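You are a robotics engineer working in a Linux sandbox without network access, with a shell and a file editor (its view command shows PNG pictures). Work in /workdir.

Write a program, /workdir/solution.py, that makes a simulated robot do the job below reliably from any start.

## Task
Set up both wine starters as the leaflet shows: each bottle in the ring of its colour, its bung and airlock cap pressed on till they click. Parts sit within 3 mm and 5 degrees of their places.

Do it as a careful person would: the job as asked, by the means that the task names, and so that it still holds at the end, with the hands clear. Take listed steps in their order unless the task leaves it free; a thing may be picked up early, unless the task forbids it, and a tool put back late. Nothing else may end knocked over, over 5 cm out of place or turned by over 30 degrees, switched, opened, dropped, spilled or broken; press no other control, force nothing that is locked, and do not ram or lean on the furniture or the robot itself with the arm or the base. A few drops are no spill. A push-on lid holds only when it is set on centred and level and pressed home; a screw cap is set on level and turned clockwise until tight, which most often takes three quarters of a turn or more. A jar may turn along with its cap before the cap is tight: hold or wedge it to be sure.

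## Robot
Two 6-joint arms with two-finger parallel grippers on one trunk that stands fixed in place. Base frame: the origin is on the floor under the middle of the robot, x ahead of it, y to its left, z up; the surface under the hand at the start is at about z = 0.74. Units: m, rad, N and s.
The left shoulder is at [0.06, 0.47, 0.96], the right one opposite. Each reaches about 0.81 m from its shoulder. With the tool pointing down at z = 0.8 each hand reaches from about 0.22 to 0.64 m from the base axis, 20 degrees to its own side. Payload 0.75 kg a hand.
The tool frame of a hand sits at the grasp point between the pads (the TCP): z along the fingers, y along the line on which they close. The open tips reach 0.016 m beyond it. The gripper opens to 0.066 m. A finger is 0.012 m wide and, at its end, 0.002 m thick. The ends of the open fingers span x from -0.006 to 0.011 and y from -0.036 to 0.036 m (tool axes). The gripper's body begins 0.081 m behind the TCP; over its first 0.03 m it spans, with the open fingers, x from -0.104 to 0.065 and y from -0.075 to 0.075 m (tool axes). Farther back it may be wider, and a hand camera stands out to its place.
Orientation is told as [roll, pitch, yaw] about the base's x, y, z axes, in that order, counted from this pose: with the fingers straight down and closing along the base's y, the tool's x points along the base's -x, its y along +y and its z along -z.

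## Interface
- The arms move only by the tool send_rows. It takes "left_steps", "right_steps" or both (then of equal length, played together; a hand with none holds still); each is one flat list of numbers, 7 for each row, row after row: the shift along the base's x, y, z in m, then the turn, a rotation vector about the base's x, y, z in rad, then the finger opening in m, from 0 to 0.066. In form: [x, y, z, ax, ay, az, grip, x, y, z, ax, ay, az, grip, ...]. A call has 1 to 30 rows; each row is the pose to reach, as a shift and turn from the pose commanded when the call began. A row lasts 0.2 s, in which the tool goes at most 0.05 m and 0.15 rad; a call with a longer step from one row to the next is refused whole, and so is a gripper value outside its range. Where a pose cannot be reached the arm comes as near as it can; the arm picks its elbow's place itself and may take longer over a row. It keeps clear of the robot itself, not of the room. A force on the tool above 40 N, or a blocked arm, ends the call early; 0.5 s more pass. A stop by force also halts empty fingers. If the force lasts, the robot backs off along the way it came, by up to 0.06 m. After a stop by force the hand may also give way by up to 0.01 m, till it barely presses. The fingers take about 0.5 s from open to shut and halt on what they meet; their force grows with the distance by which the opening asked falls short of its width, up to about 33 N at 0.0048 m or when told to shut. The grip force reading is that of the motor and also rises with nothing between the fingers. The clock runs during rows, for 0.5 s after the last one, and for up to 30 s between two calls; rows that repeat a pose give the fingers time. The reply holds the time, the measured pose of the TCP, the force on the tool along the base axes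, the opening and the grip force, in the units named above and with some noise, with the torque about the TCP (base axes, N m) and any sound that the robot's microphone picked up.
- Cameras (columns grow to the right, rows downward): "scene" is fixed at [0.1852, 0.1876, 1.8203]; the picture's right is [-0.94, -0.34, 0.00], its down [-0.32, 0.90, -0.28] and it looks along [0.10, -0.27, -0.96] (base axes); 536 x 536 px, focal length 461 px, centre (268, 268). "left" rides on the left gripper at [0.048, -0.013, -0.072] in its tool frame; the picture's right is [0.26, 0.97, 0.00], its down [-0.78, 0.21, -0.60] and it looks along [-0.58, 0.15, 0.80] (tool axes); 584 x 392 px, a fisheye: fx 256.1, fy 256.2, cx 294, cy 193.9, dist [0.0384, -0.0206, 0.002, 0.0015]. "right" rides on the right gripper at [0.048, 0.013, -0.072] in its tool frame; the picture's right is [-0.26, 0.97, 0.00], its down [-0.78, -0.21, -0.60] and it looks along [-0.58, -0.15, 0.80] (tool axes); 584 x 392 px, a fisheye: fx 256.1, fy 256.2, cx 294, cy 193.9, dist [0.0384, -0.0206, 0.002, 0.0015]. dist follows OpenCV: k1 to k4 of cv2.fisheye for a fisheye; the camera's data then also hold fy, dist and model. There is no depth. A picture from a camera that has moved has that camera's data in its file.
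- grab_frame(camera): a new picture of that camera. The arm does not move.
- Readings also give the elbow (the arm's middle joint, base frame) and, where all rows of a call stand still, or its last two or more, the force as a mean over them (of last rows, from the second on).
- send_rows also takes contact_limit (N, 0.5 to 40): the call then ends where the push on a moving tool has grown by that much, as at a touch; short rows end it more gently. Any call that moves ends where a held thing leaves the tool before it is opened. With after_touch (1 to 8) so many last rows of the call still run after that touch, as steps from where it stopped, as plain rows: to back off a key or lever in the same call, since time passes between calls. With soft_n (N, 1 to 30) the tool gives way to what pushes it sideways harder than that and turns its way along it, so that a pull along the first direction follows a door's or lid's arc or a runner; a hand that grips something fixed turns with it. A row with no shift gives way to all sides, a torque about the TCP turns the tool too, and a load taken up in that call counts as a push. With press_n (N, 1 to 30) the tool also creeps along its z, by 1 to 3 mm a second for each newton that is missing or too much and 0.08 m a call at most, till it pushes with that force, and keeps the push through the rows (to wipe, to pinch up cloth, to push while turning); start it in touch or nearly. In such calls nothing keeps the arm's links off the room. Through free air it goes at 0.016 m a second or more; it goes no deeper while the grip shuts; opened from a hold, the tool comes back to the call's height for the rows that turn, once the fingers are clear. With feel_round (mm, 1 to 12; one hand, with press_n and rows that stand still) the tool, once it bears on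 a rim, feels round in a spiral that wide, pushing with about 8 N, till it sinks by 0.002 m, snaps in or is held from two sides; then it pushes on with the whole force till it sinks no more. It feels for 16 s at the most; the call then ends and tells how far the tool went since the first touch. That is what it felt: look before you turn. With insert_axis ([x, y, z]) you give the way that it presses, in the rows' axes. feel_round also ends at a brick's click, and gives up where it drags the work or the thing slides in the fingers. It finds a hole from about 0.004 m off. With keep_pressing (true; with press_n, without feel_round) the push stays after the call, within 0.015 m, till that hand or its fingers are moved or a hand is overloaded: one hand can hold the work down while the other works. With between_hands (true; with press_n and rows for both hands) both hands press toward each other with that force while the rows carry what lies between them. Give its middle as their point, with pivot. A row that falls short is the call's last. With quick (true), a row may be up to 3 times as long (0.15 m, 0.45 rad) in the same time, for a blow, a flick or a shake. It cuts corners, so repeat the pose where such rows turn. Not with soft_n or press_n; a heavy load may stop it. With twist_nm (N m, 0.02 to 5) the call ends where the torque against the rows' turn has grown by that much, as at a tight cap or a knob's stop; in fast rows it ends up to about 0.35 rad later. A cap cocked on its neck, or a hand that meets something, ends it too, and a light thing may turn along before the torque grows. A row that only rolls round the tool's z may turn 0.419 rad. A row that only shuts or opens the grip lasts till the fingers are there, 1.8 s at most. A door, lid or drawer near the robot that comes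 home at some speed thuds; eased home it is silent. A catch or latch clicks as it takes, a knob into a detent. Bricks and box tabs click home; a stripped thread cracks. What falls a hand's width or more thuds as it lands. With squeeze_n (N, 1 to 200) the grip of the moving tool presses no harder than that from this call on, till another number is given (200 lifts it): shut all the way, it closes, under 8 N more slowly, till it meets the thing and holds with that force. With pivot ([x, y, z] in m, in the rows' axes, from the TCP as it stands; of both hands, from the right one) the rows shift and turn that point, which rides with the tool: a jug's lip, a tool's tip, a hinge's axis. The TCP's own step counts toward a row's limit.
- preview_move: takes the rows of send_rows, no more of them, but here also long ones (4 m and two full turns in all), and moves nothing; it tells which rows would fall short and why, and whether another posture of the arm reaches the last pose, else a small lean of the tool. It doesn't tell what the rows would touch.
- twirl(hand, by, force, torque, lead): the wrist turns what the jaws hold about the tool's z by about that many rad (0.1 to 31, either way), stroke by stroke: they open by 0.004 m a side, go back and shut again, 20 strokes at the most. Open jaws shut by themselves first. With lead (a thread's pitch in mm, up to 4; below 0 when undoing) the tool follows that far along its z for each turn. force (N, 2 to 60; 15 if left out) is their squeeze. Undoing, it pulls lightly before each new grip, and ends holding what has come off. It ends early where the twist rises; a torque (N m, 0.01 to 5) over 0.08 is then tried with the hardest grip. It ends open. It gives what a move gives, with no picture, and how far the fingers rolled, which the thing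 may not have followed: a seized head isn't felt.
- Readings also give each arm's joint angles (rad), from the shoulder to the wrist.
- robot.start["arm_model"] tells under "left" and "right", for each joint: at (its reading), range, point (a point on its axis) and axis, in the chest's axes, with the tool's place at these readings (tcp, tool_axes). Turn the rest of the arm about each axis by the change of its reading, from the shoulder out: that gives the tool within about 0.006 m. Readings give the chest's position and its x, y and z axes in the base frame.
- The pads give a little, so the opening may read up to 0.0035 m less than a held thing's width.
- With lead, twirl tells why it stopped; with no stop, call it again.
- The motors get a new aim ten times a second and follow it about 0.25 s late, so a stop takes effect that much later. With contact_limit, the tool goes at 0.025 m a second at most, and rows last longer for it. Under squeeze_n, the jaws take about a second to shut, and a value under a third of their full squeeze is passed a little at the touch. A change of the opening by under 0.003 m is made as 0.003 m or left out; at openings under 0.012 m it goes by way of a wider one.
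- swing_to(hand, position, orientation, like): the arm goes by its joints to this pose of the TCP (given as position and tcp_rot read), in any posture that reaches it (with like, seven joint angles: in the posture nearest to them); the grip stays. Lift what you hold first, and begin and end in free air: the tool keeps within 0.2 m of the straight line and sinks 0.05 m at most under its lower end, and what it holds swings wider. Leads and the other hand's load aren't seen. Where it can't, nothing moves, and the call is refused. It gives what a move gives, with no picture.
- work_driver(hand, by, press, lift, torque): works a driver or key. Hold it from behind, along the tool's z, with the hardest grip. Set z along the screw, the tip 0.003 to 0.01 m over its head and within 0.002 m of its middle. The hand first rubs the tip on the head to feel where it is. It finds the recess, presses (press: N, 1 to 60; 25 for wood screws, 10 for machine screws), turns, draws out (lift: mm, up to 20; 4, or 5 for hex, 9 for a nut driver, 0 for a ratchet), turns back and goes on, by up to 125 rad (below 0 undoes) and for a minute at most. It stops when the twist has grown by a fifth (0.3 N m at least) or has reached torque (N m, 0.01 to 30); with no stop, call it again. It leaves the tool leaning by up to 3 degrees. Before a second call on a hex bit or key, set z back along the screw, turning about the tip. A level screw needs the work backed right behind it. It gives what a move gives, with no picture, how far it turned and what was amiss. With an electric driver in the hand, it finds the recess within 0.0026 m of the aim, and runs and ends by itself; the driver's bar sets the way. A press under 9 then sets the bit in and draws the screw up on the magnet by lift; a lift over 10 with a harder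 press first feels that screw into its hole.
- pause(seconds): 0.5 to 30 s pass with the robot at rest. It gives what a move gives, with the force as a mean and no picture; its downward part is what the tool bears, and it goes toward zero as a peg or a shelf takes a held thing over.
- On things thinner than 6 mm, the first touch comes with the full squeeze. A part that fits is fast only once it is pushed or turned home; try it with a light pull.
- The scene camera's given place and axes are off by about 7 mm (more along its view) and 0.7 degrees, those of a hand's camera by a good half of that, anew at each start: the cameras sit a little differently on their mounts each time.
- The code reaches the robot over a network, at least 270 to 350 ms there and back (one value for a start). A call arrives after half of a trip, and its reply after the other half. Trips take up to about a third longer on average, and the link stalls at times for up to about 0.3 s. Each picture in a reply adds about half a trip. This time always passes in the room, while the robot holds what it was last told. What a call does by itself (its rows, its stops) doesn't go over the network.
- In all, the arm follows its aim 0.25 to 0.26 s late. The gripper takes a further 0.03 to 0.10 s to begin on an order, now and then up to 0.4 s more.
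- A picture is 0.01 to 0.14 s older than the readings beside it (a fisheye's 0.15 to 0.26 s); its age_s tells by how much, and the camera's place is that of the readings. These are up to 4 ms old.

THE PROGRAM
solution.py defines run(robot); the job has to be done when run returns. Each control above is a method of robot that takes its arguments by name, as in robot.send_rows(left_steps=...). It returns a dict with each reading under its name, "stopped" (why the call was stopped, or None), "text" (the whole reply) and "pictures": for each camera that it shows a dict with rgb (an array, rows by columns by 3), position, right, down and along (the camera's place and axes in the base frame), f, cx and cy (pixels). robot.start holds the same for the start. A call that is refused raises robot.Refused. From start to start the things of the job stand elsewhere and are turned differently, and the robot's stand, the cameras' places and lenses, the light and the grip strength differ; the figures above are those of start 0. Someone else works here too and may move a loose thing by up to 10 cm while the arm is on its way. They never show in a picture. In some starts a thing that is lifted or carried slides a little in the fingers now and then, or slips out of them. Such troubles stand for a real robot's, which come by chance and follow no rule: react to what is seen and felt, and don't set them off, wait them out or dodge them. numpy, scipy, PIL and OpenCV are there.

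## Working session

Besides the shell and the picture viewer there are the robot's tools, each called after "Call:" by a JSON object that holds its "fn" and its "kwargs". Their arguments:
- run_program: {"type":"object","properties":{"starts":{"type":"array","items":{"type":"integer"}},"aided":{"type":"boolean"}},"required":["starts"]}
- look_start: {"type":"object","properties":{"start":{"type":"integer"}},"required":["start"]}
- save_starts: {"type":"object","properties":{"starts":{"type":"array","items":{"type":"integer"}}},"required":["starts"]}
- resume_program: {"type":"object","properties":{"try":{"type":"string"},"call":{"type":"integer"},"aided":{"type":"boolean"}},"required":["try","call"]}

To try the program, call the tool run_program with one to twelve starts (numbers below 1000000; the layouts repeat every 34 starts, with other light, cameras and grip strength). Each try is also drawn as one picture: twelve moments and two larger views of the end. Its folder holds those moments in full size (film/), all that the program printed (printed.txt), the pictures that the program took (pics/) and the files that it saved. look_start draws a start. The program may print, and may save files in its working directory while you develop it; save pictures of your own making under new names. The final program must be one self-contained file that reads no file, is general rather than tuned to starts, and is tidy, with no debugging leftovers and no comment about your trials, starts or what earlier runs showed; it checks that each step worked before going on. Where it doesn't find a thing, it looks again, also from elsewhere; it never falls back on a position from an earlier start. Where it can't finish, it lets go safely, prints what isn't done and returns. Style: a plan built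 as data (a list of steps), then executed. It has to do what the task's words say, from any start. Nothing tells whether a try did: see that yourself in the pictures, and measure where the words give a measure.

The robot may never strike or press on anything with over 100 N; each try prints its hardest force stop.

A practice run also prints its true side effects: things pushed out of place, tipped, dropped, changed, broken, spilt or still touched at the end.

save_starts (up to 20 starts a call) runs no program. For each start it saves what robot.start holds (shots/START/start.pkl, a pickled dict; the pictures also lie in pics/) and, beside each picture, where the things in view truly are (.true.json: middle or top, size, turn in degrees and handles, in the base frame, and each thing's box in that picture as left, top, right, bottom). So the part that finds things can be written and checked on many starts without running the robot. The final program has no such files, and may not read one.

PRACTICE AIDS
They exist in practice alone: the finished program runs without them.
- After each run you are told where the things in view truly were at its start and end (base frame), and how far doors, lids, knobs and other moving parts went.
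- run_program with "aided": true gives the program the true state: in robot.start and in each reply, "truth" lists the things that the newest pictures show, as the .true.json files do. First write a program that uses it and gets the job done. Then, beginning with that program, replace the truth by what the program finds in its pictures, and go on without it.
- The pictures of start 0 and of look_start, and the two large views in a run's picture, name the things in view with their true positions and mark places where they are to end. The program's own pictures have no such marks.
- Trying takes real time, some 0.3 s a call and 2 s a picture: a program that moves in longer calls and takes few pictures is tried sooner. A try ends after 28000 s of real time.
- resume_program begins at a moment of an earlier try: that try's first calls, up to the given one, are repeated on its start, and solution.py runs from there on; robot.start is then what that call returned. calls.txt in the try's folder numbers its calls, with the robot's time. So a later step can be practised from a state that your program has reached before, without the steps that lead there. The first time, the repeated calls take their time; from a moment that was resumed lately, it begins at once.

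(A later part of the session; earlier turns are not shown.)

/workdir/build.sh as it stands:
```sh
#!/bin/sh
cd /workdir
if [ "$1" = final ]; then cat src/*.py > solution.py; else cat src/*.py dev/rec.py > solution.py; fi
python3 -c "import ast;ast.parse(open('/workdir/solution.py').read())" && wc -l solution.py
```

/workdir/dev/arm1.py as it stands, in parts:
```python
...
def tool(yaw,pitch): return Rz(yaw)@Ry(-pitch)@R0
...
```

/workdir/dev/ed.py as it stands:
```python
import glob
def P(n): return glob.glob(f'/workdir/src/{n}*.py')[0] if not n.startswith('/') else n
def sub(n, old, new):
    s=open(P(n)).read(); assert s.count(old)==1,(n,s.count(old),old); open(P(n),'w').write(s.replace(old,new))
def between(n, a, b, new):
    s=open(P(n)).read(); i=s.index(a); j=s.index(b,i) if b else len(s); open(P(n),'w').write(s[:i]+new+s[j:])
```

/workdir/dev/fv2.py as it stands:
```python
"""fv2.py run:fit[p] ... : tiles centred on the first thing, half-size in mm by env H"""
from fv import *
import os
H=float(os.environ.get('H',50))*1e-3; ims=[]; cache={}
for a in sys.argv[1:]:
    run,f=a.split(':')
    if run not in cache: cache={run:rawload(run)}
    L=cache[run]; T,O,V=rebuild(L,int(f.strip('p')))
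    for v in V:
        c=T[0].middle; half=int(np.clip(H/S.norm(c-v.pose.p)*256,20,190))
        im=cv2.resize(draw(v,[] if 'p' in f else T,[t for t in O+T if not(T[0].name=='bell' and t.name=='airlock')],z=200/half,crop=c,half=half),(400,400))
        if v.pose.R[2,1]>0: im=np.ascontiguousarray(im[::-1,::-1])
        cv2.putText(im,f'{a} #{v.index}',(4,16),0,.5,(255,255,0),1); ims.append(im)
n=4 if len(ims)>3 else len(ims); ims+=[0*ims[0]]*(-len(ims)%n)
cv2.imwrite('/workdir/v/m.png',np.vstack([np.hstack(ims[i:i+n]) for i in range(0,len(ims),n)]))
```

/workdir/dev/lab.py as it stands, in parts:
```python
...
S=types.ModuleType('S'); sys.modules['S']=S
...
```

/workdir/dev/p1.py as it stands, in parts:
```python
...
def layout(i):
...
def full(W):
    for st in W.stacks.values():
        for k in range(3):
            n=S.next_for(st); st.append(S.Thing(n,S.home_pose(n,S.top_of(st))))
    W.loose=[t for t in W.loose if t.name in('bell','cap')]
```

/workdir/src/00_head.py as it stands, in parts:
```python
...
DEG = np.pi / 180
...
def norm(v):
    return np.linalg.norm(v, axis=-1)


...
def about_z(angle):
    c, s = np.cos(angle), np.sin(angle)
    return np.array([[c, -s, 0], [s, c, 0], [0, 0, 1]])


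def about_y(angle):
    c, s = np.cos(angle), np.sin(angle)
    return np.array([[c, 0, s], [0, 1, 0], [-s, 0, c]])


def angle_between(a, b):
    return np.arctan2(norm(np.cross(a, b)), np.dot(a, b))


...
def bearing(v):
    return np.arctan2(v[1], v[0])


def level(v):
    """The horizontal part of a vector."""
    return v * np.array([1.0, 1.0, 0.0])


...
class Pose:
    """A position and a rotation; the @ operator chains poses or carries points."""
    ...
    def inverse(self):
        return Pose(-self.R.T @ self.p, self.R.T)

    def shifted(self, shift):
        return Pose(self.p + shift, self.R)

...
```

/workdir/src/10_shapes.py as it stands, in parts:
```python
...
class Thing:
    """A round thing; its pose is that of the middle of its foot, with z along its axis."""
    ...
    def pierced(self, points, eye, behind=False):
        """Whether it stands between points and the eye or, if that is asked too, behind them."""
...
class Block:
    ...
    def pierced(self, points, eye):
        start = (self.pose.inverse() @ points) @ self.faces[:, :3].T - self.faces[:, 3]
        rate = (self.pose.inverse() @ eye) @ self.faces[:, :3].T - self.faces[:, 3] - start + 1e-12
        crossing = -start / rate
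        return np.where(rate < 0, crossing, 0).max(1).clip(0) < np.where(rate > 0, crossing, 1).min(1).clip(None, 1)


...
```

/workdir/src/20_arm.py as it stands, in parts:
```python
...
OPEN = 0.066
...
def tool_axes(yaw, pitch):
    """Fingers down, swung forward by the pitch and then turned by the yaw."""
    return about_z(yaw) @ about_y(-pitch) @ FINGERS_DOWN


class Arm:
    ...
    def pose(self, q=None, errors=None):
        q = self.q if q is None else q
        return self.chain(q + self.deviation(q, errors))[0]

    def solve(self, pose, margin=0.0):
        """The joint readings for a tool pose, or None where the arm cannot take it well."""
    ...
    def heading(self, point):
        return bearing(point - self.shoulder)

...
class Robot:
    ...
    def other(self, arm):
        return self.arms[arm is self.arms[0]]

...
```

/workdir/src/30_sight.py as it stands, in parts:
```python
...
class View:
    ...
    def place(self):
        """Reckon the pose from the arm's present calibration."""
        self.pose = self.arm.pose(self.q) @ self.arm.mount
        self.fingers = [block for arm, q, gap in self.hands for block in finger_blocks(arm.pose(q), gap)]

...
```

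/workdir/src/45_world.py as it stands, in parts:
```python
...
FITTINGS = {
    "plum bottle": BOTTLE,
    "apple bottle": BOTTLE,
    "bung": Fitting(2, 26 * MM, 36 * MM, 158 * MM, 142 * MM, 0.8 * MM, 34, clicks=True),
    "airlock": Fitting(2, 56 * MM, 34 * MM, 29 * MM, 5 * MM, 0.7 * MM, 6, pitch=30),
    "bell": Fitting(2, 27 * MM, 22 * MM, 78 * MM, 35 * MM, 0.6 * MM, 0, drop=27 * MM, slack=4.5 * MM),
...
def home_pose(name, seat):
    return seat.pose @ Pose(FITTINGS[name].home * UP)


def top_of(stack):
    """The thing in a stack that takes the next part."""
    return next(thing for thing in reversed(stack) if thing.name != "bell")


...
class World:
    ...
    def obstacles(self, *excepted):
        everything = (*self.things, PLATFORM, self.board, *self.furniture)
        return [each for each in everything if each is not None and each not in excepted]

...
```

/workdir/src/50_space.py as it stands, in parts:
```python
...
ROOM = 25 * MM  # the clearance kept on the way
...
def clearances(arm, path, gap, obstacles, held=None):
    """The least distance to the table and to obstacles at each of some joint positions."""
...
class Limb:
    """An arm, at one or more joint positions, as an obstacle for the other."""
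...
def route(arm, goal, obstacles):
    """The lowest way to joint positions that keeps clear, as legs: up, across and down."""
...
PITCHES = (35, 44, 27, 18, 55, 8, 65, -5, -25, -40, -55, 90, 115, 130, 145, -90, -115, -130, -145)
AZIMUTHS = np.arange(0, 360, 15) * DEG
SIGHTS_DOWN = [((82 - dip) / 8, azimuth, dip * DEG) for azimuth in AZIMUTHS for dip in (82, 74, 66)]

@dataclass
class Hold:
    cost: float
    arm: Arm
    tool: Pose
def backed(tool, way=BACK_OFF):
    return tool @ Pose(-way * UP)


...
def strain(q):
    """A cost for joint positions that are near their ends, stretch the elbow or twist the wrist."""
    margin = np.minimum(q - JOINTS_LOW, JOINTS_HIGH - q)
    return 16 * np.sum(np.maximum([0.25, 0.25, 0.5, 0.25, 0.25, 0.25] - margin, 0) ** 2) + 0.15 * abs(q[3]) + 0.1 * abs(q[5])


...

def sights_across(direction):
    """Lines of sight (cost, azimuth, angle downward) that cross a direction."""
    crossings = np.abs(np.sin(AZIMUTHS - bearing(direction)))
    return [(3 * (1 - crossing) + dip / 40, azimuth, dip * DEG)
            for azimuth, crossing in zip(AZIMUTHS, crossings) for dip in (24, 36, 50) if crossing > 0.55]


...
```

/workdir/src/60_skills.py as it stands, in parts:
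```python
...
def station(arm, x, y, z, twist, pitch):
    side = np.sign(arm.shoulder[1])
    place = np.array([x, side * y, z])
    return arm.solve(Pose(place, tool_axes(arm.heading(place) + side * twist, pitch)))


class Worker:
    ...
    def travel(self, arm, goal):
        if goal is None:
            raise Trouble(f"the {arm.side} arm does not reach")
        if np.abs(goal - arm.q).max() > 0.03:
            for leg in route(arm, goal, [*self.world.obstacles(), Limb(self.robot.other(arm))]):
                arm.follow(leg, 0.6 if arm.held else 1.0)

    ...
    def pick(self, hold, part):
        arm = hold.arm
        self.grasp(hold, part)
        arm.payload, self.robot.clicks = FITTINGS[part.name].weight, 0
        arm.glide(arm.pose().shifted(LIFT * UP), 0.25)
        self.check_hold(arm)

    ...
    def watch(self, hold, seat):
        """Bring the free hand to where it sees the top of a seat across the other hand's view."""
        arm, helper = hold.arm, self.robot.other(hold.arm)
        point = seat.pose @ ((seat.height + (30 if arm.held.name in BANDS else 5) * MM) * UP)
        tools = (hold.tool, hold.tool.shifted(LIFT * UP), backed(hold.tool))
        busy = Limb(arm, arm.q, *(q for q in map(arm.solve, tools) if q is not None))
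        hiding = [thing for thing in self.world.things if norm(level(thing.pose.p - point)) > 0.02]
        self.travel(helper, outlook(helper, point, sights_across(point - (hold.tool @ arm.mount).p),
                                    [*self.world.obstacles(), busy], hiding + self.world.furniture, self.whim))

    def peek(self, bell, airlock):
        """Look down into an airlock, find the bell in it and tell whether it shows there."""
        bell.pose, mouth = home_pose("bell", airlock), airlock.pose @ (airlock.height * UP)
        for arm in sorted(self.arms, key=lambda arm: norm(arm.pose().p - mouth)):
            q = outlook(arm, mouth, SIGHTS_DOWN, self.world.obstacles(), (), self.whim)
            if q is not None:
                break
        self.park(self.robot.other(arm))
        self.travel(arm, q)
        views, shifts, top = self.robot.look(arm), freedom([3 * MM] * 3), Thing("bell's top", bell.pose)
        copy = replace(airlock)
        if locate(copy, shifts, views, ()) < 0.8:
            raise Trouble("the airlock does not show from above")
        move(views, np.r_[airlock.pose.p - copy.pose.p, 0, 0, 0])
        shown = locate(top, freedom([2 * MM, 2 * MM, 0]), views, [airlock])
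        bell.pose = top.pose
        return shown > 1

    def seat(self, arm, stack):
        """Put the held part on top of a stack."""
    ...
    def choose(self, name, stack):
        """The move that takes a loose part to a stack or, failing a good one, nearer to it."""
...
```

```bash
cd /workdir/dev; cat > p2.py <<'EOF'
from p1 import *
import itertools
for i in (0,1,3,6,7,9,12,15,21,23,27):
    w,W=layout(i); full(W); out=[]
    for st in W.stacks.values():
        al=st[-1]; mouth=al.pose@(al.height*S.UP); o=f'{mouth[0]:.2f},{mouth[1]:.2f}'
        for a in w.arms:
            best=None; h=a.heading(mouth)
            for dip in (86,80,74,68,62,56):
                for d,pitch,roll in itertools.product((.12,.16),(0,15,30,45,60),(0,60,-60,90,-90,120,-120,155,-155)):
                    sight=S.about_z(h)@S.about_y(np.radians(dip))[:,0]; axes=S.tool_axes(h,np.radians(pitch))@S.about_z(np.radians(roll))
                    loc=sight@axes@a.mount.R
                    if abs(np.degrees(np.arctan2(loc[0],loc[2])))>45 or not -3<-np.degrees(np.arctan2(loc[1],loc[2]))<33: continue
                    q=a.solve(S.Pose(mouth-d*sight-axes@a.mount.p,axes))
                    if q is not None and not best and S.clearances(a,[q],S.OPEN,W.obstacles())[0]>S.ROOM: best=(dip,d,pitch,roll)
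                if best: break
            o+=f' {a.side[0]}{best}'
        out.append(o)
    print(i,' | '.join(out))
EOF
python3 p2.py
```

```text
0 0.34,-0.09 l(86, 0.12, 15, -155) r(86, 0.12, 0, 0) | 0.46,-0.02 l(86, 0.12, 45, -90) r(86, 0.12, 15, 120)
1 0.54,0.03 l(86, 0.12, 45, -90) r(80, 0.16, 45, 155) | 0.49,-0.10 l(74, 0.16, 45, -155) r(86, 0.12, 15, 120)
3 0.56,-0.07 l(68, 0.16, 60, -120) r(86, 0.12, 45, 90) | 0.56,0.07 l(86, 0.12, 45, -90) r(68, 0.16, 45, 155)
6 0.58,-0.07 l(68, 0.16, 60, -155) r(86, 0.12, 45, 90) | 0.46,-0.02 l(86, 0.12, 15, -155) r(86, 0.12, 15, 120)
7 0.56,0.04 l(86, 0.16, 45, -120) r(74, 0.12, 60, 90) | 0.51,-0.09 l(74, 0.12, 60, 155) r(86, 0.12, 15, 120)
9 0.56,-0.02 l(74, 0.12, 60, -90) r(80, 0.16, 45, 120) | 0.42,-0.03 l(86, 0.12, 15, -155) r(86, 0.12, 15, 120)
12 0.47,0.01 l(86, 0.12, 15, -120) r(86, 0.12, 15, 155) | 0.60,0.04 l(80, 0.16, 45, -155) r(68, 0.16, 60, 120)
15 0.59,-0.08 l(62, 0.16, 60, -120) r(86, 0.12, 45, 90) | 0.49,0.02 l(86, 0.12, 15, -155) r(86, 0.12, 45, 90)
21 0.48,-0.04 l(86, 0.16, 45, -120) r(86, 0.12, 15, 120) | 0.61,-0.07 l(62, 0.16, 60, -155) r(80, 0.16, 45, 120)
23 0.48,0.09 l(86, 0.12, 15, -120) r(74, 0.12, 60, 90) | 0.62,0.11 l(86, 0.16, 45, 155) rNone
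27 0.53,-0.01 l(86, 0.16, 45, -120) r(86, 0.12, 45, 90) | 0.39,-0.04 l(86, 0.12, 15, -120) r(86, 0.12, 15, 120)
```

```bash
cd /workdir/dev; cat > e3.py <<'EOF'
from ed import *
between('50','def sights_across(',None,'''def looks_across(arm, point, direction):
    """Ways (cost, line of sight, tool axes) to see a point from the side, across a direction."""
    for azimuth, dip, (aside, tip) in itertools.product(
            np.arange(0, 360, 15) * DEG, (24, 36, 50), ((0, 16), (-25, 12), (25, 12))):
        sight, crossing = about_z(azimuth) @ about_y(dip * DEG)[:, 0], abs(np.sin(azimuth - bearing(direction)))
        if crossing > 0.55 and sight @ level(point - arm.shoulder) > -0.1:
            cost = 3 * (1 - crossing) + dip / 40 + abs(aside) / 60
            yield cost, sight, tool_axes(azimuth + aside * DEG, (90 - dip - tip) * DEG)


def looks_down(arm, point):
    """Ways to see a point from steeply above; a rolled hand brings its camera farther out."""
    heading = arm.heading(point)
    for dip, pitch, roll in itertools.product((86, 79, 72, 65), range(0, 61, 15), range(-150, 151, 30)):
        sight = about_z(heading) @ about_y(dip * DEG)[:, 0]
        axes = tool_axes(heading, pitch * DEG) @ about_z(roll * DEG)
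        right, down, along = sight @ axes @ arm.mount.R
        if abs(right) < along and -0.62 * along < down < 0:
            yield (86 - dip) / 10 + abs(roll) / 150, sight, axes


def outlook(arm, point, looks, obstacles, hiding, random):
    """The best joint positions for one of some ways to see a point, or None."""
    options = [(cost + 8 * distance + random(), point - distance * sight, axes)
               for (cost, sight, axes), distance in itertools.product(looks, (0.135, 0.16, 0.21, 0.27, 0.35))]
    best, least = None, np.inf
    for cost, eye, axes in sorted(options, key=lambda option: option[0]):
        q = arm.solve(Pose(eye - axes @ arm.mount.p, axes)) if cost < least else None
        if q is not None and cost + strain(q) < least:
            seen = not any(other.pierced(point + [[0, 0, 0.012], [0, 0, -0.012]], eye).any() for other in hiding)
            if seen and clearances(arm, [q], OPEN, obstacles)[0] > ROOM:
                best, least = q, cost + strain(q)
    return best


''')
between('50','AZIMUTHS =','\n\n@dataclass\nclass Hold','')
sub('60','sights_across(point - (hold.tool @ arm.mount).p)','looks_across(helper, point, point - (hold.tool @ arm.mount).p)')
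between('60','''        for arm in sorted(self.arms, key=lambda arm: norm(arm.pose().p - mouth)):''','''        views, shifts, top''','''        arm = min(self.arms, key=lambda arm: norm(arm.shoulder - mouth))
        self.park(self.robot.other(arm))
        self.travel(arm, outlook(arm, mouth, looks_down(arm, mouth), self.world.obstacles(), (), self.whim))
''')
EOF
python3 e3.py; sed -i 's/(0.135, 0.16, 0.21, 0.27, 0.35)/(0.15, 0.18, 0.22, 0.27, 0.35)/' ../src/50_space.py
cat > p3.py <<'EOF'
"""dry planning of the whole job on the true layouts"""
from p1 import *
def goto(w,a,q,tag,out):
    if q is None: out.append(tag+':NOQ'); return
    try: S.route(a,q,[*w.world.obstacles(),S.Limb(w.robot.other(a))])
    except S.Trouble as e: out.append(tag+':NOWAY')
    a.q=q
def park(w,a,out): goto(w,a,S.station(a,*S.PARK),'park',out)
for i in (map(int,sys.argv[1].split(',')) if ',' in sys.argv[1] else range(int(sys.argv[1]),int(sys.argv[2]))):
    w,W=layout(i); out=[]; t0=time.time()
    for step in S.PLAN:
        st=W.stacks[step.ring]; n=step.part; seat=S.top_of(st)
        for k in range(3):
            try: m=w.choose(n,st)
            except S.Trouble as e: out.append(n[:4]+':NONE'); m=None; break
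            a=m.pick.arm; o=w.robot.other(a); park(w,o,out); goto(w,a,a.solve(S.backed(m.pick.tool)),'pick',out)
            W.loose.remove(m.part); a.held=S.Thing(n,m.pick.tool.inverse()@m.part.pose); a.gap=S.FITTINGS[n].width; a.q=a.solve(m.pick.tool.shifted(S.LIFT*S.UP))
            goto(w,a,a.solve(m.place.tool.shifted(S.LIFT*S.UP)),'carry',out)
            e=min(a.solve(t.shifted(h*S.UP))[2] for t in(m.pick.tool,m.place.tool) for h in(0,S.LIFT))
            s=f"{n[:4]}:{a.side[0]}{np.degrees(S.angle_between(-m.place.tool.axis,S.UP)):.0f}c{m.cost:.1f}"+(f'e{e:.2f}' if e<.8 else '')
            if m.seats:
                w.travel=lambda arm,q: goto(w,arm,q,'watch',out); w.watch(m.place,seat)
                pt=seat.pose@(seat.height*S.UP); e1,e2=[pt-(x.pose()@x.mount).p for x in(a,o)]
                s+=f'/{np.degrees(S.angle_between(S.level(e1),S.level(e2))):.0f}d{S.norm(e2)*100:.0f}'
                st.append(S.Thing(n,S.home_pose(n,seat)))
            else: s='RELAY-'+s; W.loose.append(S.Thing(n,m.target))
            out.append(s); a.held=None; a.gap=S.OPEN; a.q=a.solve(S.backed(m.place.tool))
            if m.seats: break
        if m is None: st.append(S.Thing(n,S.home_pose(n,seat)))
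        elif n=='bell':
            mouth=seat.pose@(seat.height*S.UP); a=min(w.arms,key=lambda a:S.norm(a.shoulder-mouth)); park(w,w.robot.other(a),out)
            goto(w,a,S.outlook(a,mouth,S.looks_down(a,mouth),W.obstacles(),(),w.whim),'peek',out); e=(a.pose()@a.mount).p-mouth
            out.append(f'pk{90-np.degrees(S.angle_between(e,S.UP)):.0f}d{S.norm(e)*100:.0f}')
        else: park(w,o,out)
    print(i,' '.join(out),round(time.time()-t0),flush=True)
EOF
(python3 p3.py 0 17 > o1.txt 2>&1 & python3 p3.py 17 34 > o2.txt 2>&1; wait); cat o1.txt o2.txt
```

```text
0 plum:l27c0.6/126d19 appl:l27c0.8/116d23 bung:l35c0.3/112d22 bung:l35c0.2/117d22 airl:r65c2.0/107d22 airl:r27c0.5/101d22 bell:r35c0.4/102d22 pk86d15 bell:l35c0.9/102d22 pk86d15 cap:r27c2.0/101d22 cap:r35c1.3/102d22 5
1 plum:l35c1.1/107d19 appl:l55c2.8/98d23 bung:l35c0.5/92d22 bung:l55c1.9/93d22 airl:r55c1.8/83d22 airl:r27c1.0/92d22 bell:l44c0.8/92d22 pk79d15 bell:r35c0.4/92d22 pk86d15 cap:l44c1.8/92d22 cap:r35c1.2/107d22 5
2 plum:r35c1.1/116d23 appl:l44c2.2/112d19 bung:l35c0.2/117d22 bung:r35c0.2/106d22 airl:r35c0.7/101d22 airl:r27c0.5/76d22 bell:l35c0.2/102d22 pk86d15 bell:r35c0.4/91d22 pk86d15 cap:r44c1.7/102d22 cap:r35c1.3/106d22 6
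3 plum:l65c3.5/112d19 appl:l35c0.9/77d29 bung:r35c0.2/91d22 bung:l35c0.4/92d22 airl:r35c0.7/91d22 airl:l35c1.1/107d18 bell:r44c0.8/92d22 pk86d15 RELAY-bell:r35c0.9 bell:l44c0.8/92d22 pk86d15 cap:r44c1.7/92d22 cap:l44c1.7/92d22 10
4 plum:l18c0.0/104d23 appl:l44c1.6/102d24 bung:l35c0.3/106d22 bung:r35c0.3/106d22 airl:r55c1.9/91d22 airl:r27c0.5/90d27 bell:l35c0.2/91d22 pk86d15 bell:r35c0.8/91d22 pk86d15 cap:r55c4.3/81d22 cap:r35c1.4/106d22 32
5 plum:l18c0.0/105d23 appl:l44c2.3/97d23 bung:l35c0.3/107d22 bung:l35c0.5/102d22 airl:r55c1.8/93d22 airl:r27c0.4/86d22 bell:r55c1.6/88d22 pk86d15 bell:r35c0.4/102d22 pk86d15 cap:l35c1.2/107d22 cap:r35c1.2/102d22 6
6 plum:l65c4.3e0.80/97d19 appl:l27c0.7/115d23 RELAY-bung:l35c0.6 bung:r35c0.7/91d22 bung:l35c0.3/116d22 airl:r44c1.0/92d22 airl:r27c0.4/116d22 bell:r44c0.9/92d22 pk79d15 bell:l35c0.5/86d22 pk86d15 cap:r44c1.8/92d22 cap:r35c1.3/101d22 13
7 plum:l35c1.3/106d23 appl:r18c0.0/89d23 bung:l35c0.9/91d22 bung:l55c1.9/92d22 airl:l44c1.0/92d22 airl:r27c0.2/90d22 bell:r55c2.5e0.79/92d22 pk79d15 bell:r35c0.3/91d22 pk86d15 cap:l44c1.9/92d22 cap:r35c1.3/91d22 5
8 plum:l18c0.0/85d23 appl:l18c0.1/80d23 bung:l35c0.5/92d22 bung:r18c2.2/95d22 airl:l27c0.3/86d22 airl:r27c0.3/96d22 bell:r35c1.3/97d22 pk86d15 bell:r35c0.3/97d22 pk86d15 cap:r35c1.5/97d22 cap:r35c1.7/97d22 6
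9 plum:l55c2.5/102d19 appl:l27c0.7/116d19 bung:l55c1.8/97d22 bung:l35c0.3/116d22 airl:r44c1.3/92d22 airl:r27c0.5/116d22 bell:r44c2.3/92d22 pk72d15 bell:r35c0.3/102d22 pk86d15 cap:r44c2.3/92d22 cap:r35c1.5/102d22 6
10 plum:l18c0.0/85d23 appl:l27c0.8/81d23 bung:l35c0.6/117d22 bung:l35c0.5/112d22 airl:r35c0.9/82d22 airl:r27c0.5/116d22 bell:r44c0.8/97d22 pk86d15 bell:r35c0.3/102d22 pk86d15 cap:l27c1.6/116d22 cap:r35c1.3/102d22 7
11 plum:l44c1.9/102d24 appl:l27c0.4/81d23 bung:l55c1.6/107d22 bung:l35c0.3/112d22 airl:r27c0.7/91d22 airl:r27c0.4/86d22 bell:l55c3.3/87d22 pk86d15 bell:r35c0.4/102d22 pk86d15 cap:r35c1.3/107d22 cap:r35c1.7/102d22 6
12 plum:l27c0.4/116d23 appl:l44c1.7/107d23 bung:l35c0.3/117d22 bung:l44c1.4/92d22 airl:r35c1.1/102d22 airl:r65c5.5e0.74/98d22 bell:r35c0.8/102d22 pk86d15 bell:l55c1.7/83d22 pk72d15 cap:r35c1.5/102d22 RELAY-cap:r35c2.4 cap:l55c4.2/88d22 73
13 plum:l27c0.4/116d19 appl:l44c2.2/117d19 bung:l35c0.3/117d22 bung:r35c0.8/107d22 airl:l55c2.4/88d22 airl:r27c0.4/76d22 bell:l35c0.5/102d22 pk86d15 bell:r35c0.3/92d22 pk86d15 cap:r35c1.4/102d22 cap:r35c1.3/107d22 6
14 plum:l35c1.9/72d23 appl:l18c0.1/85d23 bung:l35c0.3/117d22 bung:l35c0.5/97d22 airl:r27c0.2/116d22 airl:r44c1.1/82d22 bell:r35c0.3/102d22 pk86d15 bell:r44c1.6/97d22 pk86d15 cap:r35c1.3/102d22 cap:r44c2.2/97d22 6
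15 RELAY-plum:l18c0.0 plum:r35c0.8/107d23 appl:l27c0.6/116d23 bung:r35c0.5/92d22 bung:l35c0.3/102d22 airl:r44c1.3/93d22 airl:r35c1.1/102d22 bell:r44c0.8/93d22 pk79d15 bell:r44c0.8/88d22 pk86d15 cap:r35c3.6e0.72/92d22 cap:r44c1.7/103d22 47
16 plum:l35c1.2/82d23 appl:l65c3.4/123d23 bung:l35c0.7/112d22 bung:r35c0.6/92d22 airl:r27c0.4/86d22 airl:r35c0.7/92d22 bell:r35c0.4/102d22 pk86d15 bell:r35c1.1/92d22 pk86d15 cap:r35c1.3/102d22 cap:r35c1.8/92d22 8
17 plum:l27c1.2/80d23 appl:l55c2.7/112d24 bung:l35c0.3/111d22 bung:l55c2.4/97d22 airl:r27c0.3/115d22 airl:r35c0.9/91d22 bell:r35c0.4/86d22 pk86d15 bell:l55c3.8e0.67/87d22 pk86d15 cap:r35c1.3/101d22 cap:r44c1.8/91d22 8
18 plum:l18c0.0/104d23 appl:l27c0.5/80d23 bung:l35c0.4/106d22 bung:l35c0.3/111d22 airl:r44c1.7/81d22 airl:r27c0.8/85d22 bell:l35c0.3/91d22 pk86d15 bell:r35c0.3/101d22 pk86d15 cap:r44c3.2e0.76/96d22 cap:r27c1.6/100d22 6
19 plum:l18c0.0/69d23 appl:l35c1.2/66d23 bung:l35c0.3/116d22 bung:r35c0.4/116d22 airl:r44c1.1/102d22 airl:r27c0.4/86d22 bell:l35c0.4/86d22 pk86d15 bell:r27c0.6/86d22 pk86d15 cap:r44c2.9/102d22 cap:r35c1.3/101d22 6
20 plum:l18c0.0/85d23 appl:l18c0.6/115d23 bung:l35c0.5/97d22 bung:l35c0.3/117d22 airl:l44c1.7/92d22 airl:r27c0.3/117d22 bell:l35c1.0/102d22 pk86d15 bell:r44c1.7/88d22 pk86d15 cap:r44c3.3e0.74/98d22 cap:r27c2.4/102d22 42
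21 plum:l35c1.3/117d23 RELAY-appl:l27c0.5 appl:r44c1.5/92d23 bung:l35c0.9/102d22 bung:r44c1.6/92d22 airl:r27c0.2/100d22 airl:r44c1.8/92d22 bell:r35c0.3/86d22 pk86d15 bell:r55c1.5/72d22 pk72d15 cap:r35c1.4/101d22 cap:r44c2.9e0.79/77d27 10
22 plum:l35c1.1/116d23 appl:l18c0.0/80d23 bung:l35c0.7/101d22 bung:l35c0.7/97d22 airl:r27c0.5/86d22 airl:r27c0.5/81d22 bell:r35c0.4/102d22 pk86d15 bell:r35c0.3/97d22 pk86d15 cap:r35c1.2/102d22 cap:r35c1.3/97d22 6
23 plum:l18c0.0/105d23 appl:l35c1.6/81d23 bung:l35c1.9/106d22 bung:l44c0.8/82d27 airl:r55c1.9/93d22 RELAY-airl:r27c0.2 airl:l44c1.2/82d27 bell:r55c1.8/88d22 pk86d15 RELAY-bell:r35c0.4 bell:l44c1.5/67d27 pk79d15 cap:r55c4.4/88d22 RELAY-cap:r35c2.5 cap:l44c2.2/67d27 73
24 plum:l18c0.0/104d23 appl:l35c1.0/116d23 bung:l35c0.4/106d22 bung:l35c0.6/101d22 airl:r44c1.6/101d22 airl:r27c0.4/85d22 bell:l35c0.4/91d22 pk86d15 bell:r35c0.4/86d22 pk86d15 cap:l35c1.2/106d22 cap:r35c1.3/101d22 5
25 plum:l18c0.3/95d23 appl:l18c0.0/85d23 bung:l25c3.3/100d35 bung:l35c0.6/92d22 RELAY-airl:r27c0.2 airl:l27c0.2/81d22 airl:r55c1.8/88d22 bell:l35c0.2/82d27 pk86d15 bell:r55c1.7/108d22 pk79d15 cap:l35c1.2/82d27 cap:r55c4.6/98d22 20
26 plum:l18c0.0/115d23 appl:l44c2.1/112d19 bung:l35c0.7/117d22 bung:r35c0.4/97d22 airl:r35c1.4/117d22 airl:r27c0.5/76d27 bell:l35c0.5/102d22 pk86d15 bell:r35c0.4/92d22 pk86d15 cap:r35c1.9/102d22 cap:r35c1.3/107d22 6
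27 plum:l35c1.5/116d23 appl:l18c0.7/79d23 bung:l44c0.8/102d22 bung:l35c0.3/111d22 airl:r44c1.0/91d22 airl:r27c0.5/115d22 bell:l44c1.2/87d22 pk79d15 bell:r35c0.4/86d22 pk86d15 cap:r44c1.8/91d22 cap:r27c2.1/100d22 6
28 plum:l27c0.6/80d23 appl:l18c0.0/69d23 bung:l35c0.2/111d22 bung:l35c0.5/91d22 airl:r27c0.4/85d22 airl:r27c0.7/80d22 bell:r35c0.4/101d22 pk86d15 bell:r35c0.4/96d22 pk86d15 cap:r35c1.3/101d22 cap:r35c1.4/96d22 6
29 plum:l27c0.8/81d23 appl:l44c1.6/67d23 bung:l35c0.3/112d22 bung:l44c1.6/112d22 airl:r27c0.3/80d22 airl:r27c0.5/85d22 bell:r35c0.3/96d22 pk86d15 bell:r35c0.4/101d22 pk79d15 cap:r35c1.3/96d22 cap:r35c1.4/101d22 8
30 plum:l18c0.0/74d28 appl:l27c0.9/125d19 bung:l35c0.3/91d22 bung:l35c0.3/111d22 airl:r27c0.5/90d22 airl:r27c0.4/85d22 bell:r35c0.4/91d22 pk79d15 bell:r35c0.3/101d22 pk86d15 cap:r35c1.4/106d22 cap:r35c1.4/101d22 6
31 plum:l18c0.0/85d23 appl:l35c1.3/82d23 bung:l35c0.4/117d22 bung:l35c0.7/112d22 airl:l27c0.6/86d22 airl:r27c0.5/87d22 bell:l35c0.4/102d22 pk86d15 bell:r35c0.4/102d22 pk86d15 cap:r35c1.4/97d22 cap:r35c1.3/102d22 7
32 plum:l27c0.5/116d19 RELAY-appl:l18c0.0 appl:r18c0.0/59d28 bung:l35c0.4/117d22 bung:l55c4.3e0.64/102d22 airl:l44c1.4/102d22 airl:r27c0.3/75d22 bell:r35c0.4/86d22 pk86d15 bell:r35c1.0/91d22 pk86d15 cap:r27c1.6/100d22 cap:r35c1.2/106d22 10
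33 plum:l18c0.2/114d23 appl:r27c0.4/76d29 bung:l35c0.3/116d22 bung:l55c1.8/92d22 airl:r35c0.7/102d22 airl:r44c4.9/87d27 bell:l35c0.3/86d22 pk86d15 bell:r35c0.5/92d22 pk86d15 cap:l35c1.2/101d22 cap:r35c1.3/107d18 18
```

```bash
cd /workdir; ./build.sh
```

```text
1928 solution.py
```

Call:
{"fn": "run_program", "kwargs": {"starts": [1,2], "aided": true}}

```text
start 1: the program ran to its end; ended at 1018 s after 569 calls; force stops 0; side effects: none; picture: runs/021_start1/film.png
truly, at the start (base frame, m): bottle board middle [0.515, -0.031, 0.756], turned -110.0 degrees; plum starter bottle middle [0.42, 0.267, 0.819], turned -11.0 degrees; airlock middle [0.402, -0.28, 0.779], turned 32.0 degrees; airlock bell middle [0.286, -0.017, 0.755], turned 49.0 degrees; apple starter bottle middle [0.498, 0.403, 0.819], turned 25.0 degrees; airlock middle [0.238, -0.406, 0.779], turned 42.0 degrees; airlock bell middle [0.267, -0.077, 0.755], turned 79.0 degrees; bored bung middle [0.435, 0.169, 0.754], turned -88.0 degrees; airlock cap middle [0.253, -0.144, 0.746], turned 91.0 degrees; bored bung middle [0.328, 0.206, 0.754], turned 88.0 degrees; airlock cap middle [0.633, -0.305, 0.746], turned 149.0 degrees; drilled block middle [0.485, -0.275, 0.754], turned -90.0 degrees
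truly, at the end (base frame, m): bottle board middle [0.514, -0.032, 0.756], turned -110.0 degrees; plum starter bottle middle [0.542, 0.032, 0.833], turned 6.0 degrees; airlock middle [0.542, 0.031, 0.941], turned -37.0 degrees; airlock bell middle [0.544, 0.031, 0.951], turned 139.0 degrees; apple starter bottle middle [0.493, -0.1, 0.833], turned 95.0 degrees; airlock middle [0.493, -0.1, 0.94], turned -60.0 degrees; airlock bell middle [0.267, -0.077, 0.755], turned 79.0 degrees; bored bung middle [0.493, -0.1, 0.911], turned -27.0 degrees; airlock cap middle [0.253, -0.144, 0.746], turned 91.0 degrees; bored bung middle [0.542, 0.031, 0.911], turned -151.0 degrees; airlock cap middle [0.633, -0.305, 0.746], turned 149.0 degrees
Trouble with the bell at the purple ring: the bell does not sit right on the airlock
Trouble with the bell at the purple ring: the bell is not where it was
Trouble with the bell at the purple ring: the bell is not where it was
Not done: bell at the purple ring; bell at the yellow ring; cap at the purple ring; cap at the yellow ring

start 2: the program ran to its end; ended at 588 s after 316 calls; force stops 0; side effects: none; picture: runs/021_start2/film.png
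truly, at the start (base frame, m): bottle board middle [0.45, -0.039, 0.756], turned -90.0 degrees; plum starter bottle middle [0.576, -0.048, 0.819], turned -46.0 degrees; airlock middle [0.384, -0.244, 0.779], turned -25.0 degrees; airlock bell middle [0.295, -0.277, 0.755], turned -5.0 degrees; apple starter bottle middle [0.414, 0.367, 0.819], turned -13.0 degrees; airlock middle [0.236, -0.252, 0.779], turned 113.0 degrees; airlock bell middle [0.277, -0.144, 0.755], turned 39.0 degrees; bored bung middle [0.603, 0.137, 0.754], turned -8.0 degrees; airlock cap middle [0.396, -0.359, 0.746], turned 20.0 degrees; bored bung middle [0.29, 0.129, 0.754], turned 67.0 degrees; airlock cap middle [0.41, -0.446, 0.746], turned 136.0 degrees; drilled block middle [0.485, -0.325, 0.754], turned -90.0 degrees
truly, at the end (base frame, m): bottle board middle [0.449, -0.038, 0.756], turned -90.0 degrees; plum starter bottle middle [0.452, 0.032, 0.833], turned -37.0 degrees; airlock middle [0.384, -0.244, 0.779], turned -25.0 degrees; airlock bell middle [0.295, -0.277, 0.755], turned -5.0 degrees; apple starter bottle middle [0.306, 0.395, 0.771], turned -116.0 degrees; airlock middle [0.236, -0.252, 0.779], turned 113.0 degrees; airlock bell middle [0.277, -0.144, 0.755], turned 39.0 degrees; bored bung middle [0.603, 0.137, 0.754], turned -8.0 degrees; airlock cap middle [0.396, -0.359, 0.746], turned 20.0 degrees; bored bung middle [0.29, 0.129, 0.754], turned 67.0 degrees; airlock cap middle [0.41, -0.446, 0.746], turned 136.0 degrees; drilled block middle [0.485, -0.325, 0.754], turned -90.0 degrees
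Trouble with the apple bottle at the yellow ring: the left arm was stopped in row 8 (left hand): the held thing left the tool; the commanded pose is now the measured one
Trouble with the apple bottle at the yellow ring: no apple bottle is in sight and in reach
Trouble with the apple bottle at the yellow ring: no apple bottle is in sight and in reach
Not done: apple bottle at the yellow ring; bung at the purple ring; bung at the yellow ring; airlock at the purple ring; airlock at the yellow ring; bell at the purple ring; bell at the yellow ring; cap at the purple ring; cap at the yellow ring
```

```bash
cd /workdir; grep -v 'before\|step miss' runs/021_start2/trace.txt | grep -m1 -A40 'PICK apple' | cut -c1-330; echo; grep -v 'before\|step miss' runs/021_start1/trace.txt | grep -m1 -B6 -A75 'PICK bell' | cut -c1-200
```

```text
[103 183s] PICK apple bottle left cost 0.3 pitch 44 [407.9 371.1 742.2]
[108 197s]     fit 9 apple bottle:2.1
[108 197s]   found [408.8 372.5 741.9] tilt0.4
[111 202s]     fit 10 apple bottle:2.0
[111 202s]   found [409.4 372.  742.7] tilt0.6
[114 206s]     fit 11 apple bottle:1.5
[114 206s]   found [409.5 369.3 740.2] tilt0.7
[119 212s]     fit 12 apple bottle:2.1
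[119 212s]   hold pad-on-part h137.1 r2.9 tilt0.8 gap38.3
[122 216s]     fit 13 apple bottle:2.1
[122 216s]   hold pad-on-part h137.1 r2.8 tilt0.8 gap38.3
[122 216s]   seat
[123 220s]    !! {'stopped': 'stopped in row 8 (left hand): the held thing left the tool; the commanded pose is now the measured one', 'heard': 'thud', 'stopped in row 8 (left hand)': 'the held thing left the tool; the commanded pose is now the measured one'}
[124 222s] TROUBLE in seat : the left arm was stopped in row 8 (left hand): the held thing left the tool; the commanded pose is now the measured one
[124 222s] survey
[124 222s]   withdraw
[124 222s]   put_away
[124 222s]   let_go
[128 235s]   tour
[178 325s]   tour
[219 402s] stock purple ring[449,35,755] plum bottle[449,35,754] yellow ring[450,-104,754] bung[599,141,741] bung[286,130,741] airlock[234,-250,739] airlock[381,-242,738] bell[293,-275,740] bell[275,-142,740] cap[394,-356,740] cap[410,-443,740]
[219 402s]   choose
[219 402s] TROUBLE in choose : no apple bottle is in sight and in reach
[219 402s] survey
[219 402s]   withdraw
[219 402s]   tour
[266 491s]   tour
[316 587s] stock purple ring[449,35,755] plum bottle[449,35,754] yellow ring[450,-104,754] bung[598,141,740] bung[286,131,741] airlock[234,-250,739] airlock[383,-241,738] bell[293,-274,740] bell[275,-142,741] cap[395,-355,741] cap[410,-443,740]
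[316 587s]   choose
[316 587s] TROUBLE in choose : no apple bottle is in sight and in reach
[316 587s]   withdraw
[316 587s] end; cpu 42

[401 673s]   accept
[406 692s]     fit 56 airlock:1.8
[406 692s]     fit 57 bell's top:0.1
[406 692s]   peek False [-0.4  1.1 10.5] 
[406 692s]   choose
[406 692s]   move cost 1.0 seats
[406 692s] PICK bell left cost 0.3 pitch 44 [289.5 -16.6 739.5]
[412 710s]     fit 58 bell:1.5
[412 710s]   found [291.5 -17.2 741.6] tilt0.4
[415 715s]     fit 59 bell:1.6
[415 715s]   found [292.  -17.1 741.8] tilt0.7
[418 719s]     fit 60 bell:1.3
[418 719s]   found [291.9 -16.8 742. ] tilt0.7
[423 726s]     fit 61 bell:1.4
[423 726s]   hold pad-on-part h27.2 r0.5 tilt0.7 gap21.6
[426 731s]     fit 62 bell:1.7
[426 731s]   hold pad-on-part h27.3 r1.0 tilt2.3 gap21.6
[426 731s]   seat
[429 743s]   watch
[430 748s]   approach
[433 750s]     fit 63 bell:1.0/0.2 plum bottle:0.0/2.0 bung:0.0/1.7 airlock:1.4/1.6
[433 750s]   measure [ -6.4  -1.1 113.6] ang0.4 pad-on-part h27.4 r1.0 tilt0.7 gap21.6 seat tilt1.1 offset [-6.  -4.   0.8]
[433 750s]      bell TRUE [ 1. -5. 83.] err [-6.2  4.9  6.3]
[437 755s]     fit 64 bell:1.1/0.2 plum bottle:0.0/2.1 bung:0.0/1.8 airlock:1.0/1.5
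[437 755s]   measure [ 3.5 -1.9 90.4] ang1.3 pad-on-part h27.6 r0.9 tilt0.9 gap21.6 seat tilt1.2 offset [-3.  -2.6  1.6]
[437 755s]      bell TRUE [ 9. -4. 62.] err [-4.4  2.4  3.8]
[437 755s]   enter
[438 757s]       step [ 0.1 -1.  83.3] ang0.1 load 0 fz 3 gap 21.6
[439 759s]       step [-0.5 -0.2 82. ] ang0.7 load 0 fz 4 gap 21.6
[442 760s]     fit 65 bell:1.0/1.4 plum bottle:0.0/2.1 bung:0.0/1.8 airlock:1.0/1.4
[442 760s]   measure [ 2.8 -1.7 78.3] ang1.7 pad-on-part h27.9 r0.7 tilt2.3 gap21.6 seat tilt0.6 offset [ 0.7 -1.4  2.2]
[442 760s]      bell TRUE [ 5. -2. 54.] err [-1.2  0.1 -0.2]
[443 762s]       step [-0.6 -1.  78.2] ang1.8 load 0 fz 2 gap 21.6
[444 764s]       step [-0.1  0.8 79.6] ang1.6 load 0 fz 4 gap 21.6
[445 765s]       step [ 0.   0.6 80.2] ang1.4 load 0 fz 2 gap 21.6
[446 766s]       step [ 0.2 -0.2 80.3] ang1.1 load 0 fz 3 gap 21.6
[447 768s]       step [ 0.5 -0.4 78.5] ang1.0 load 0 fz 2 gap 21.6
[448 769s]       step [ 0.8 -0.5 76.9] ang0.9 load 0 fz 5 gap 21.6
[449 770s]       step [ 0.3 -0.1 73.8] ang1.3 load 0 fz 4 gap 21.6
[449 770s]   finish
[451 774s]       step [-1.  -0.1 60.6] ang0.5 load 0 fz -3 gap 21.6
[452 775s]       step [-0.2 -0.3 61.3] ang0.3 load 0 fz -2 gap 21.6
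[452 775s]   let_go
[460 795s]     fit 66 airlock:1.9
[460 795s]     fit 67 bell's top:0.5
[460 795s]   peek False [ 2.9  0.  10.5] TRUE [ 2.  0. 10.] err [0.9 0.  0.5]
[460 795s] TROUBLE in conclude : the bell does not sit right on the airlock
[460 795s] survey
[460 795s]   withdraw
[461 802s]   tour
[505 881s] stock purple ring[546,32,754] plum bottle[544,29,753] bung[547,29,895] airlock[547,29,900] yellow ring[497,-101,754] apple bottle[497,-102,754] bung[497,-101,896] airlock[497,-101,901] bell
[508 892s]     fit 68 airlock:1.5
[508 892s]     fit 69 bell's top:0.1
[508 892s]   peek False [-5.5  1.3 10.5] TRUE [ 2.  0. 10.] err [-7.5  1.3  0.5]
[508 892s]   home? bell [-1.3 -0.1 19.4] tilt3.0
[508 892s]   reseat
[508 892s] PICK bell left cost 0.3 pitch 55 [546.   28.8 954.6]
[515 908s]     fit 70 bell:1.0
[515 908s] TROUBLE in find_again : the bell is not where it was
[515 908s] survey
[515 908s]   withdraw
[516 914s]   tour
[560 990s] stock purple ring[546,31,754] plum bottle[545,29,754] bung[547,29,896] airlock[547,29,901] yellow ring[497,-101,755] apple bottle[496,-103,754] bung[497,-102,896] airlock[497,-102,901] bell
[563 1001s]     fit 71 airlock:1.5
[563 1001s]     fit 72 bell's top:0.4
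[563 1001s]   peek False [ 0.9 -0.5 10.5] TRUE [ 2.  0. 10.] err [-1.1 -0.5  0.5]
[563 1001s]   home? bell [ 0.7 -2.2 18.4] tilt2.9
[563 1001s]   reseat
[563 1001s] PICK bell left cost 0.6 pitch 55 [547.2  27.3 954.8]
[568 1012s]     fit 73 bell:0.5
[568 1012s] TROUBLE in find_again : the bell is not where it was
[568 1012s]   withdraw
[569 1018s] end; cpu 33
```

View /workdir/runs/021_start2/film.png

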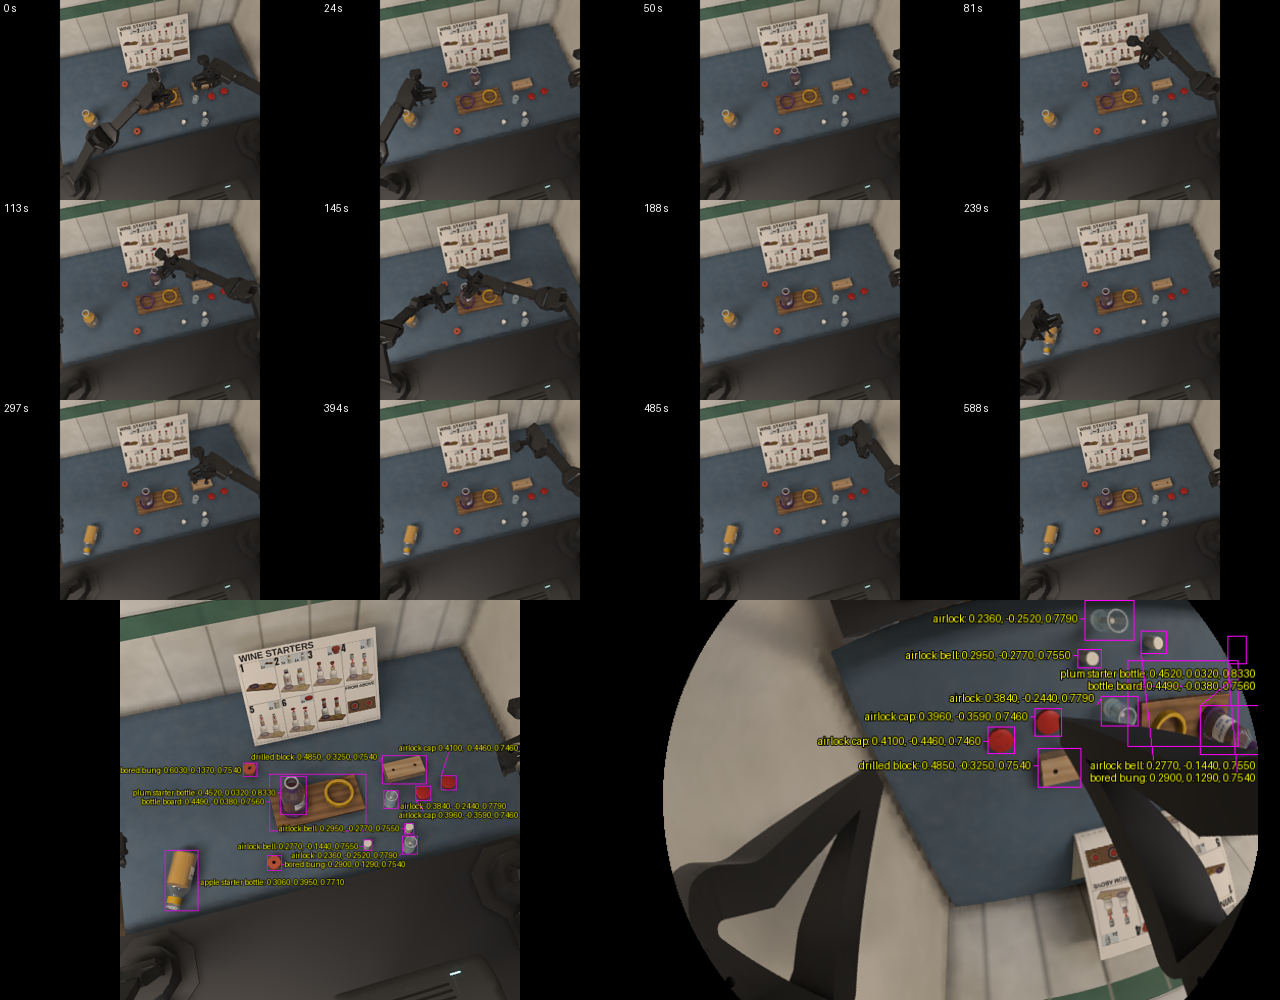

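```bash
cd /workdir/dev; H=28 python3 fv2.py 021_start1:57p 021_start1:67p 021_start1:69p 021_start1:72p 021_start1:57 021_start1:67 021_start1:69 021_start1:72; cp ../v/m.png ../v/m1.png; H=60 python3 fv2.py 021_start1:63 021_start1:64 021_start1:65 021_start1:63p
```

```text
(no output)
```

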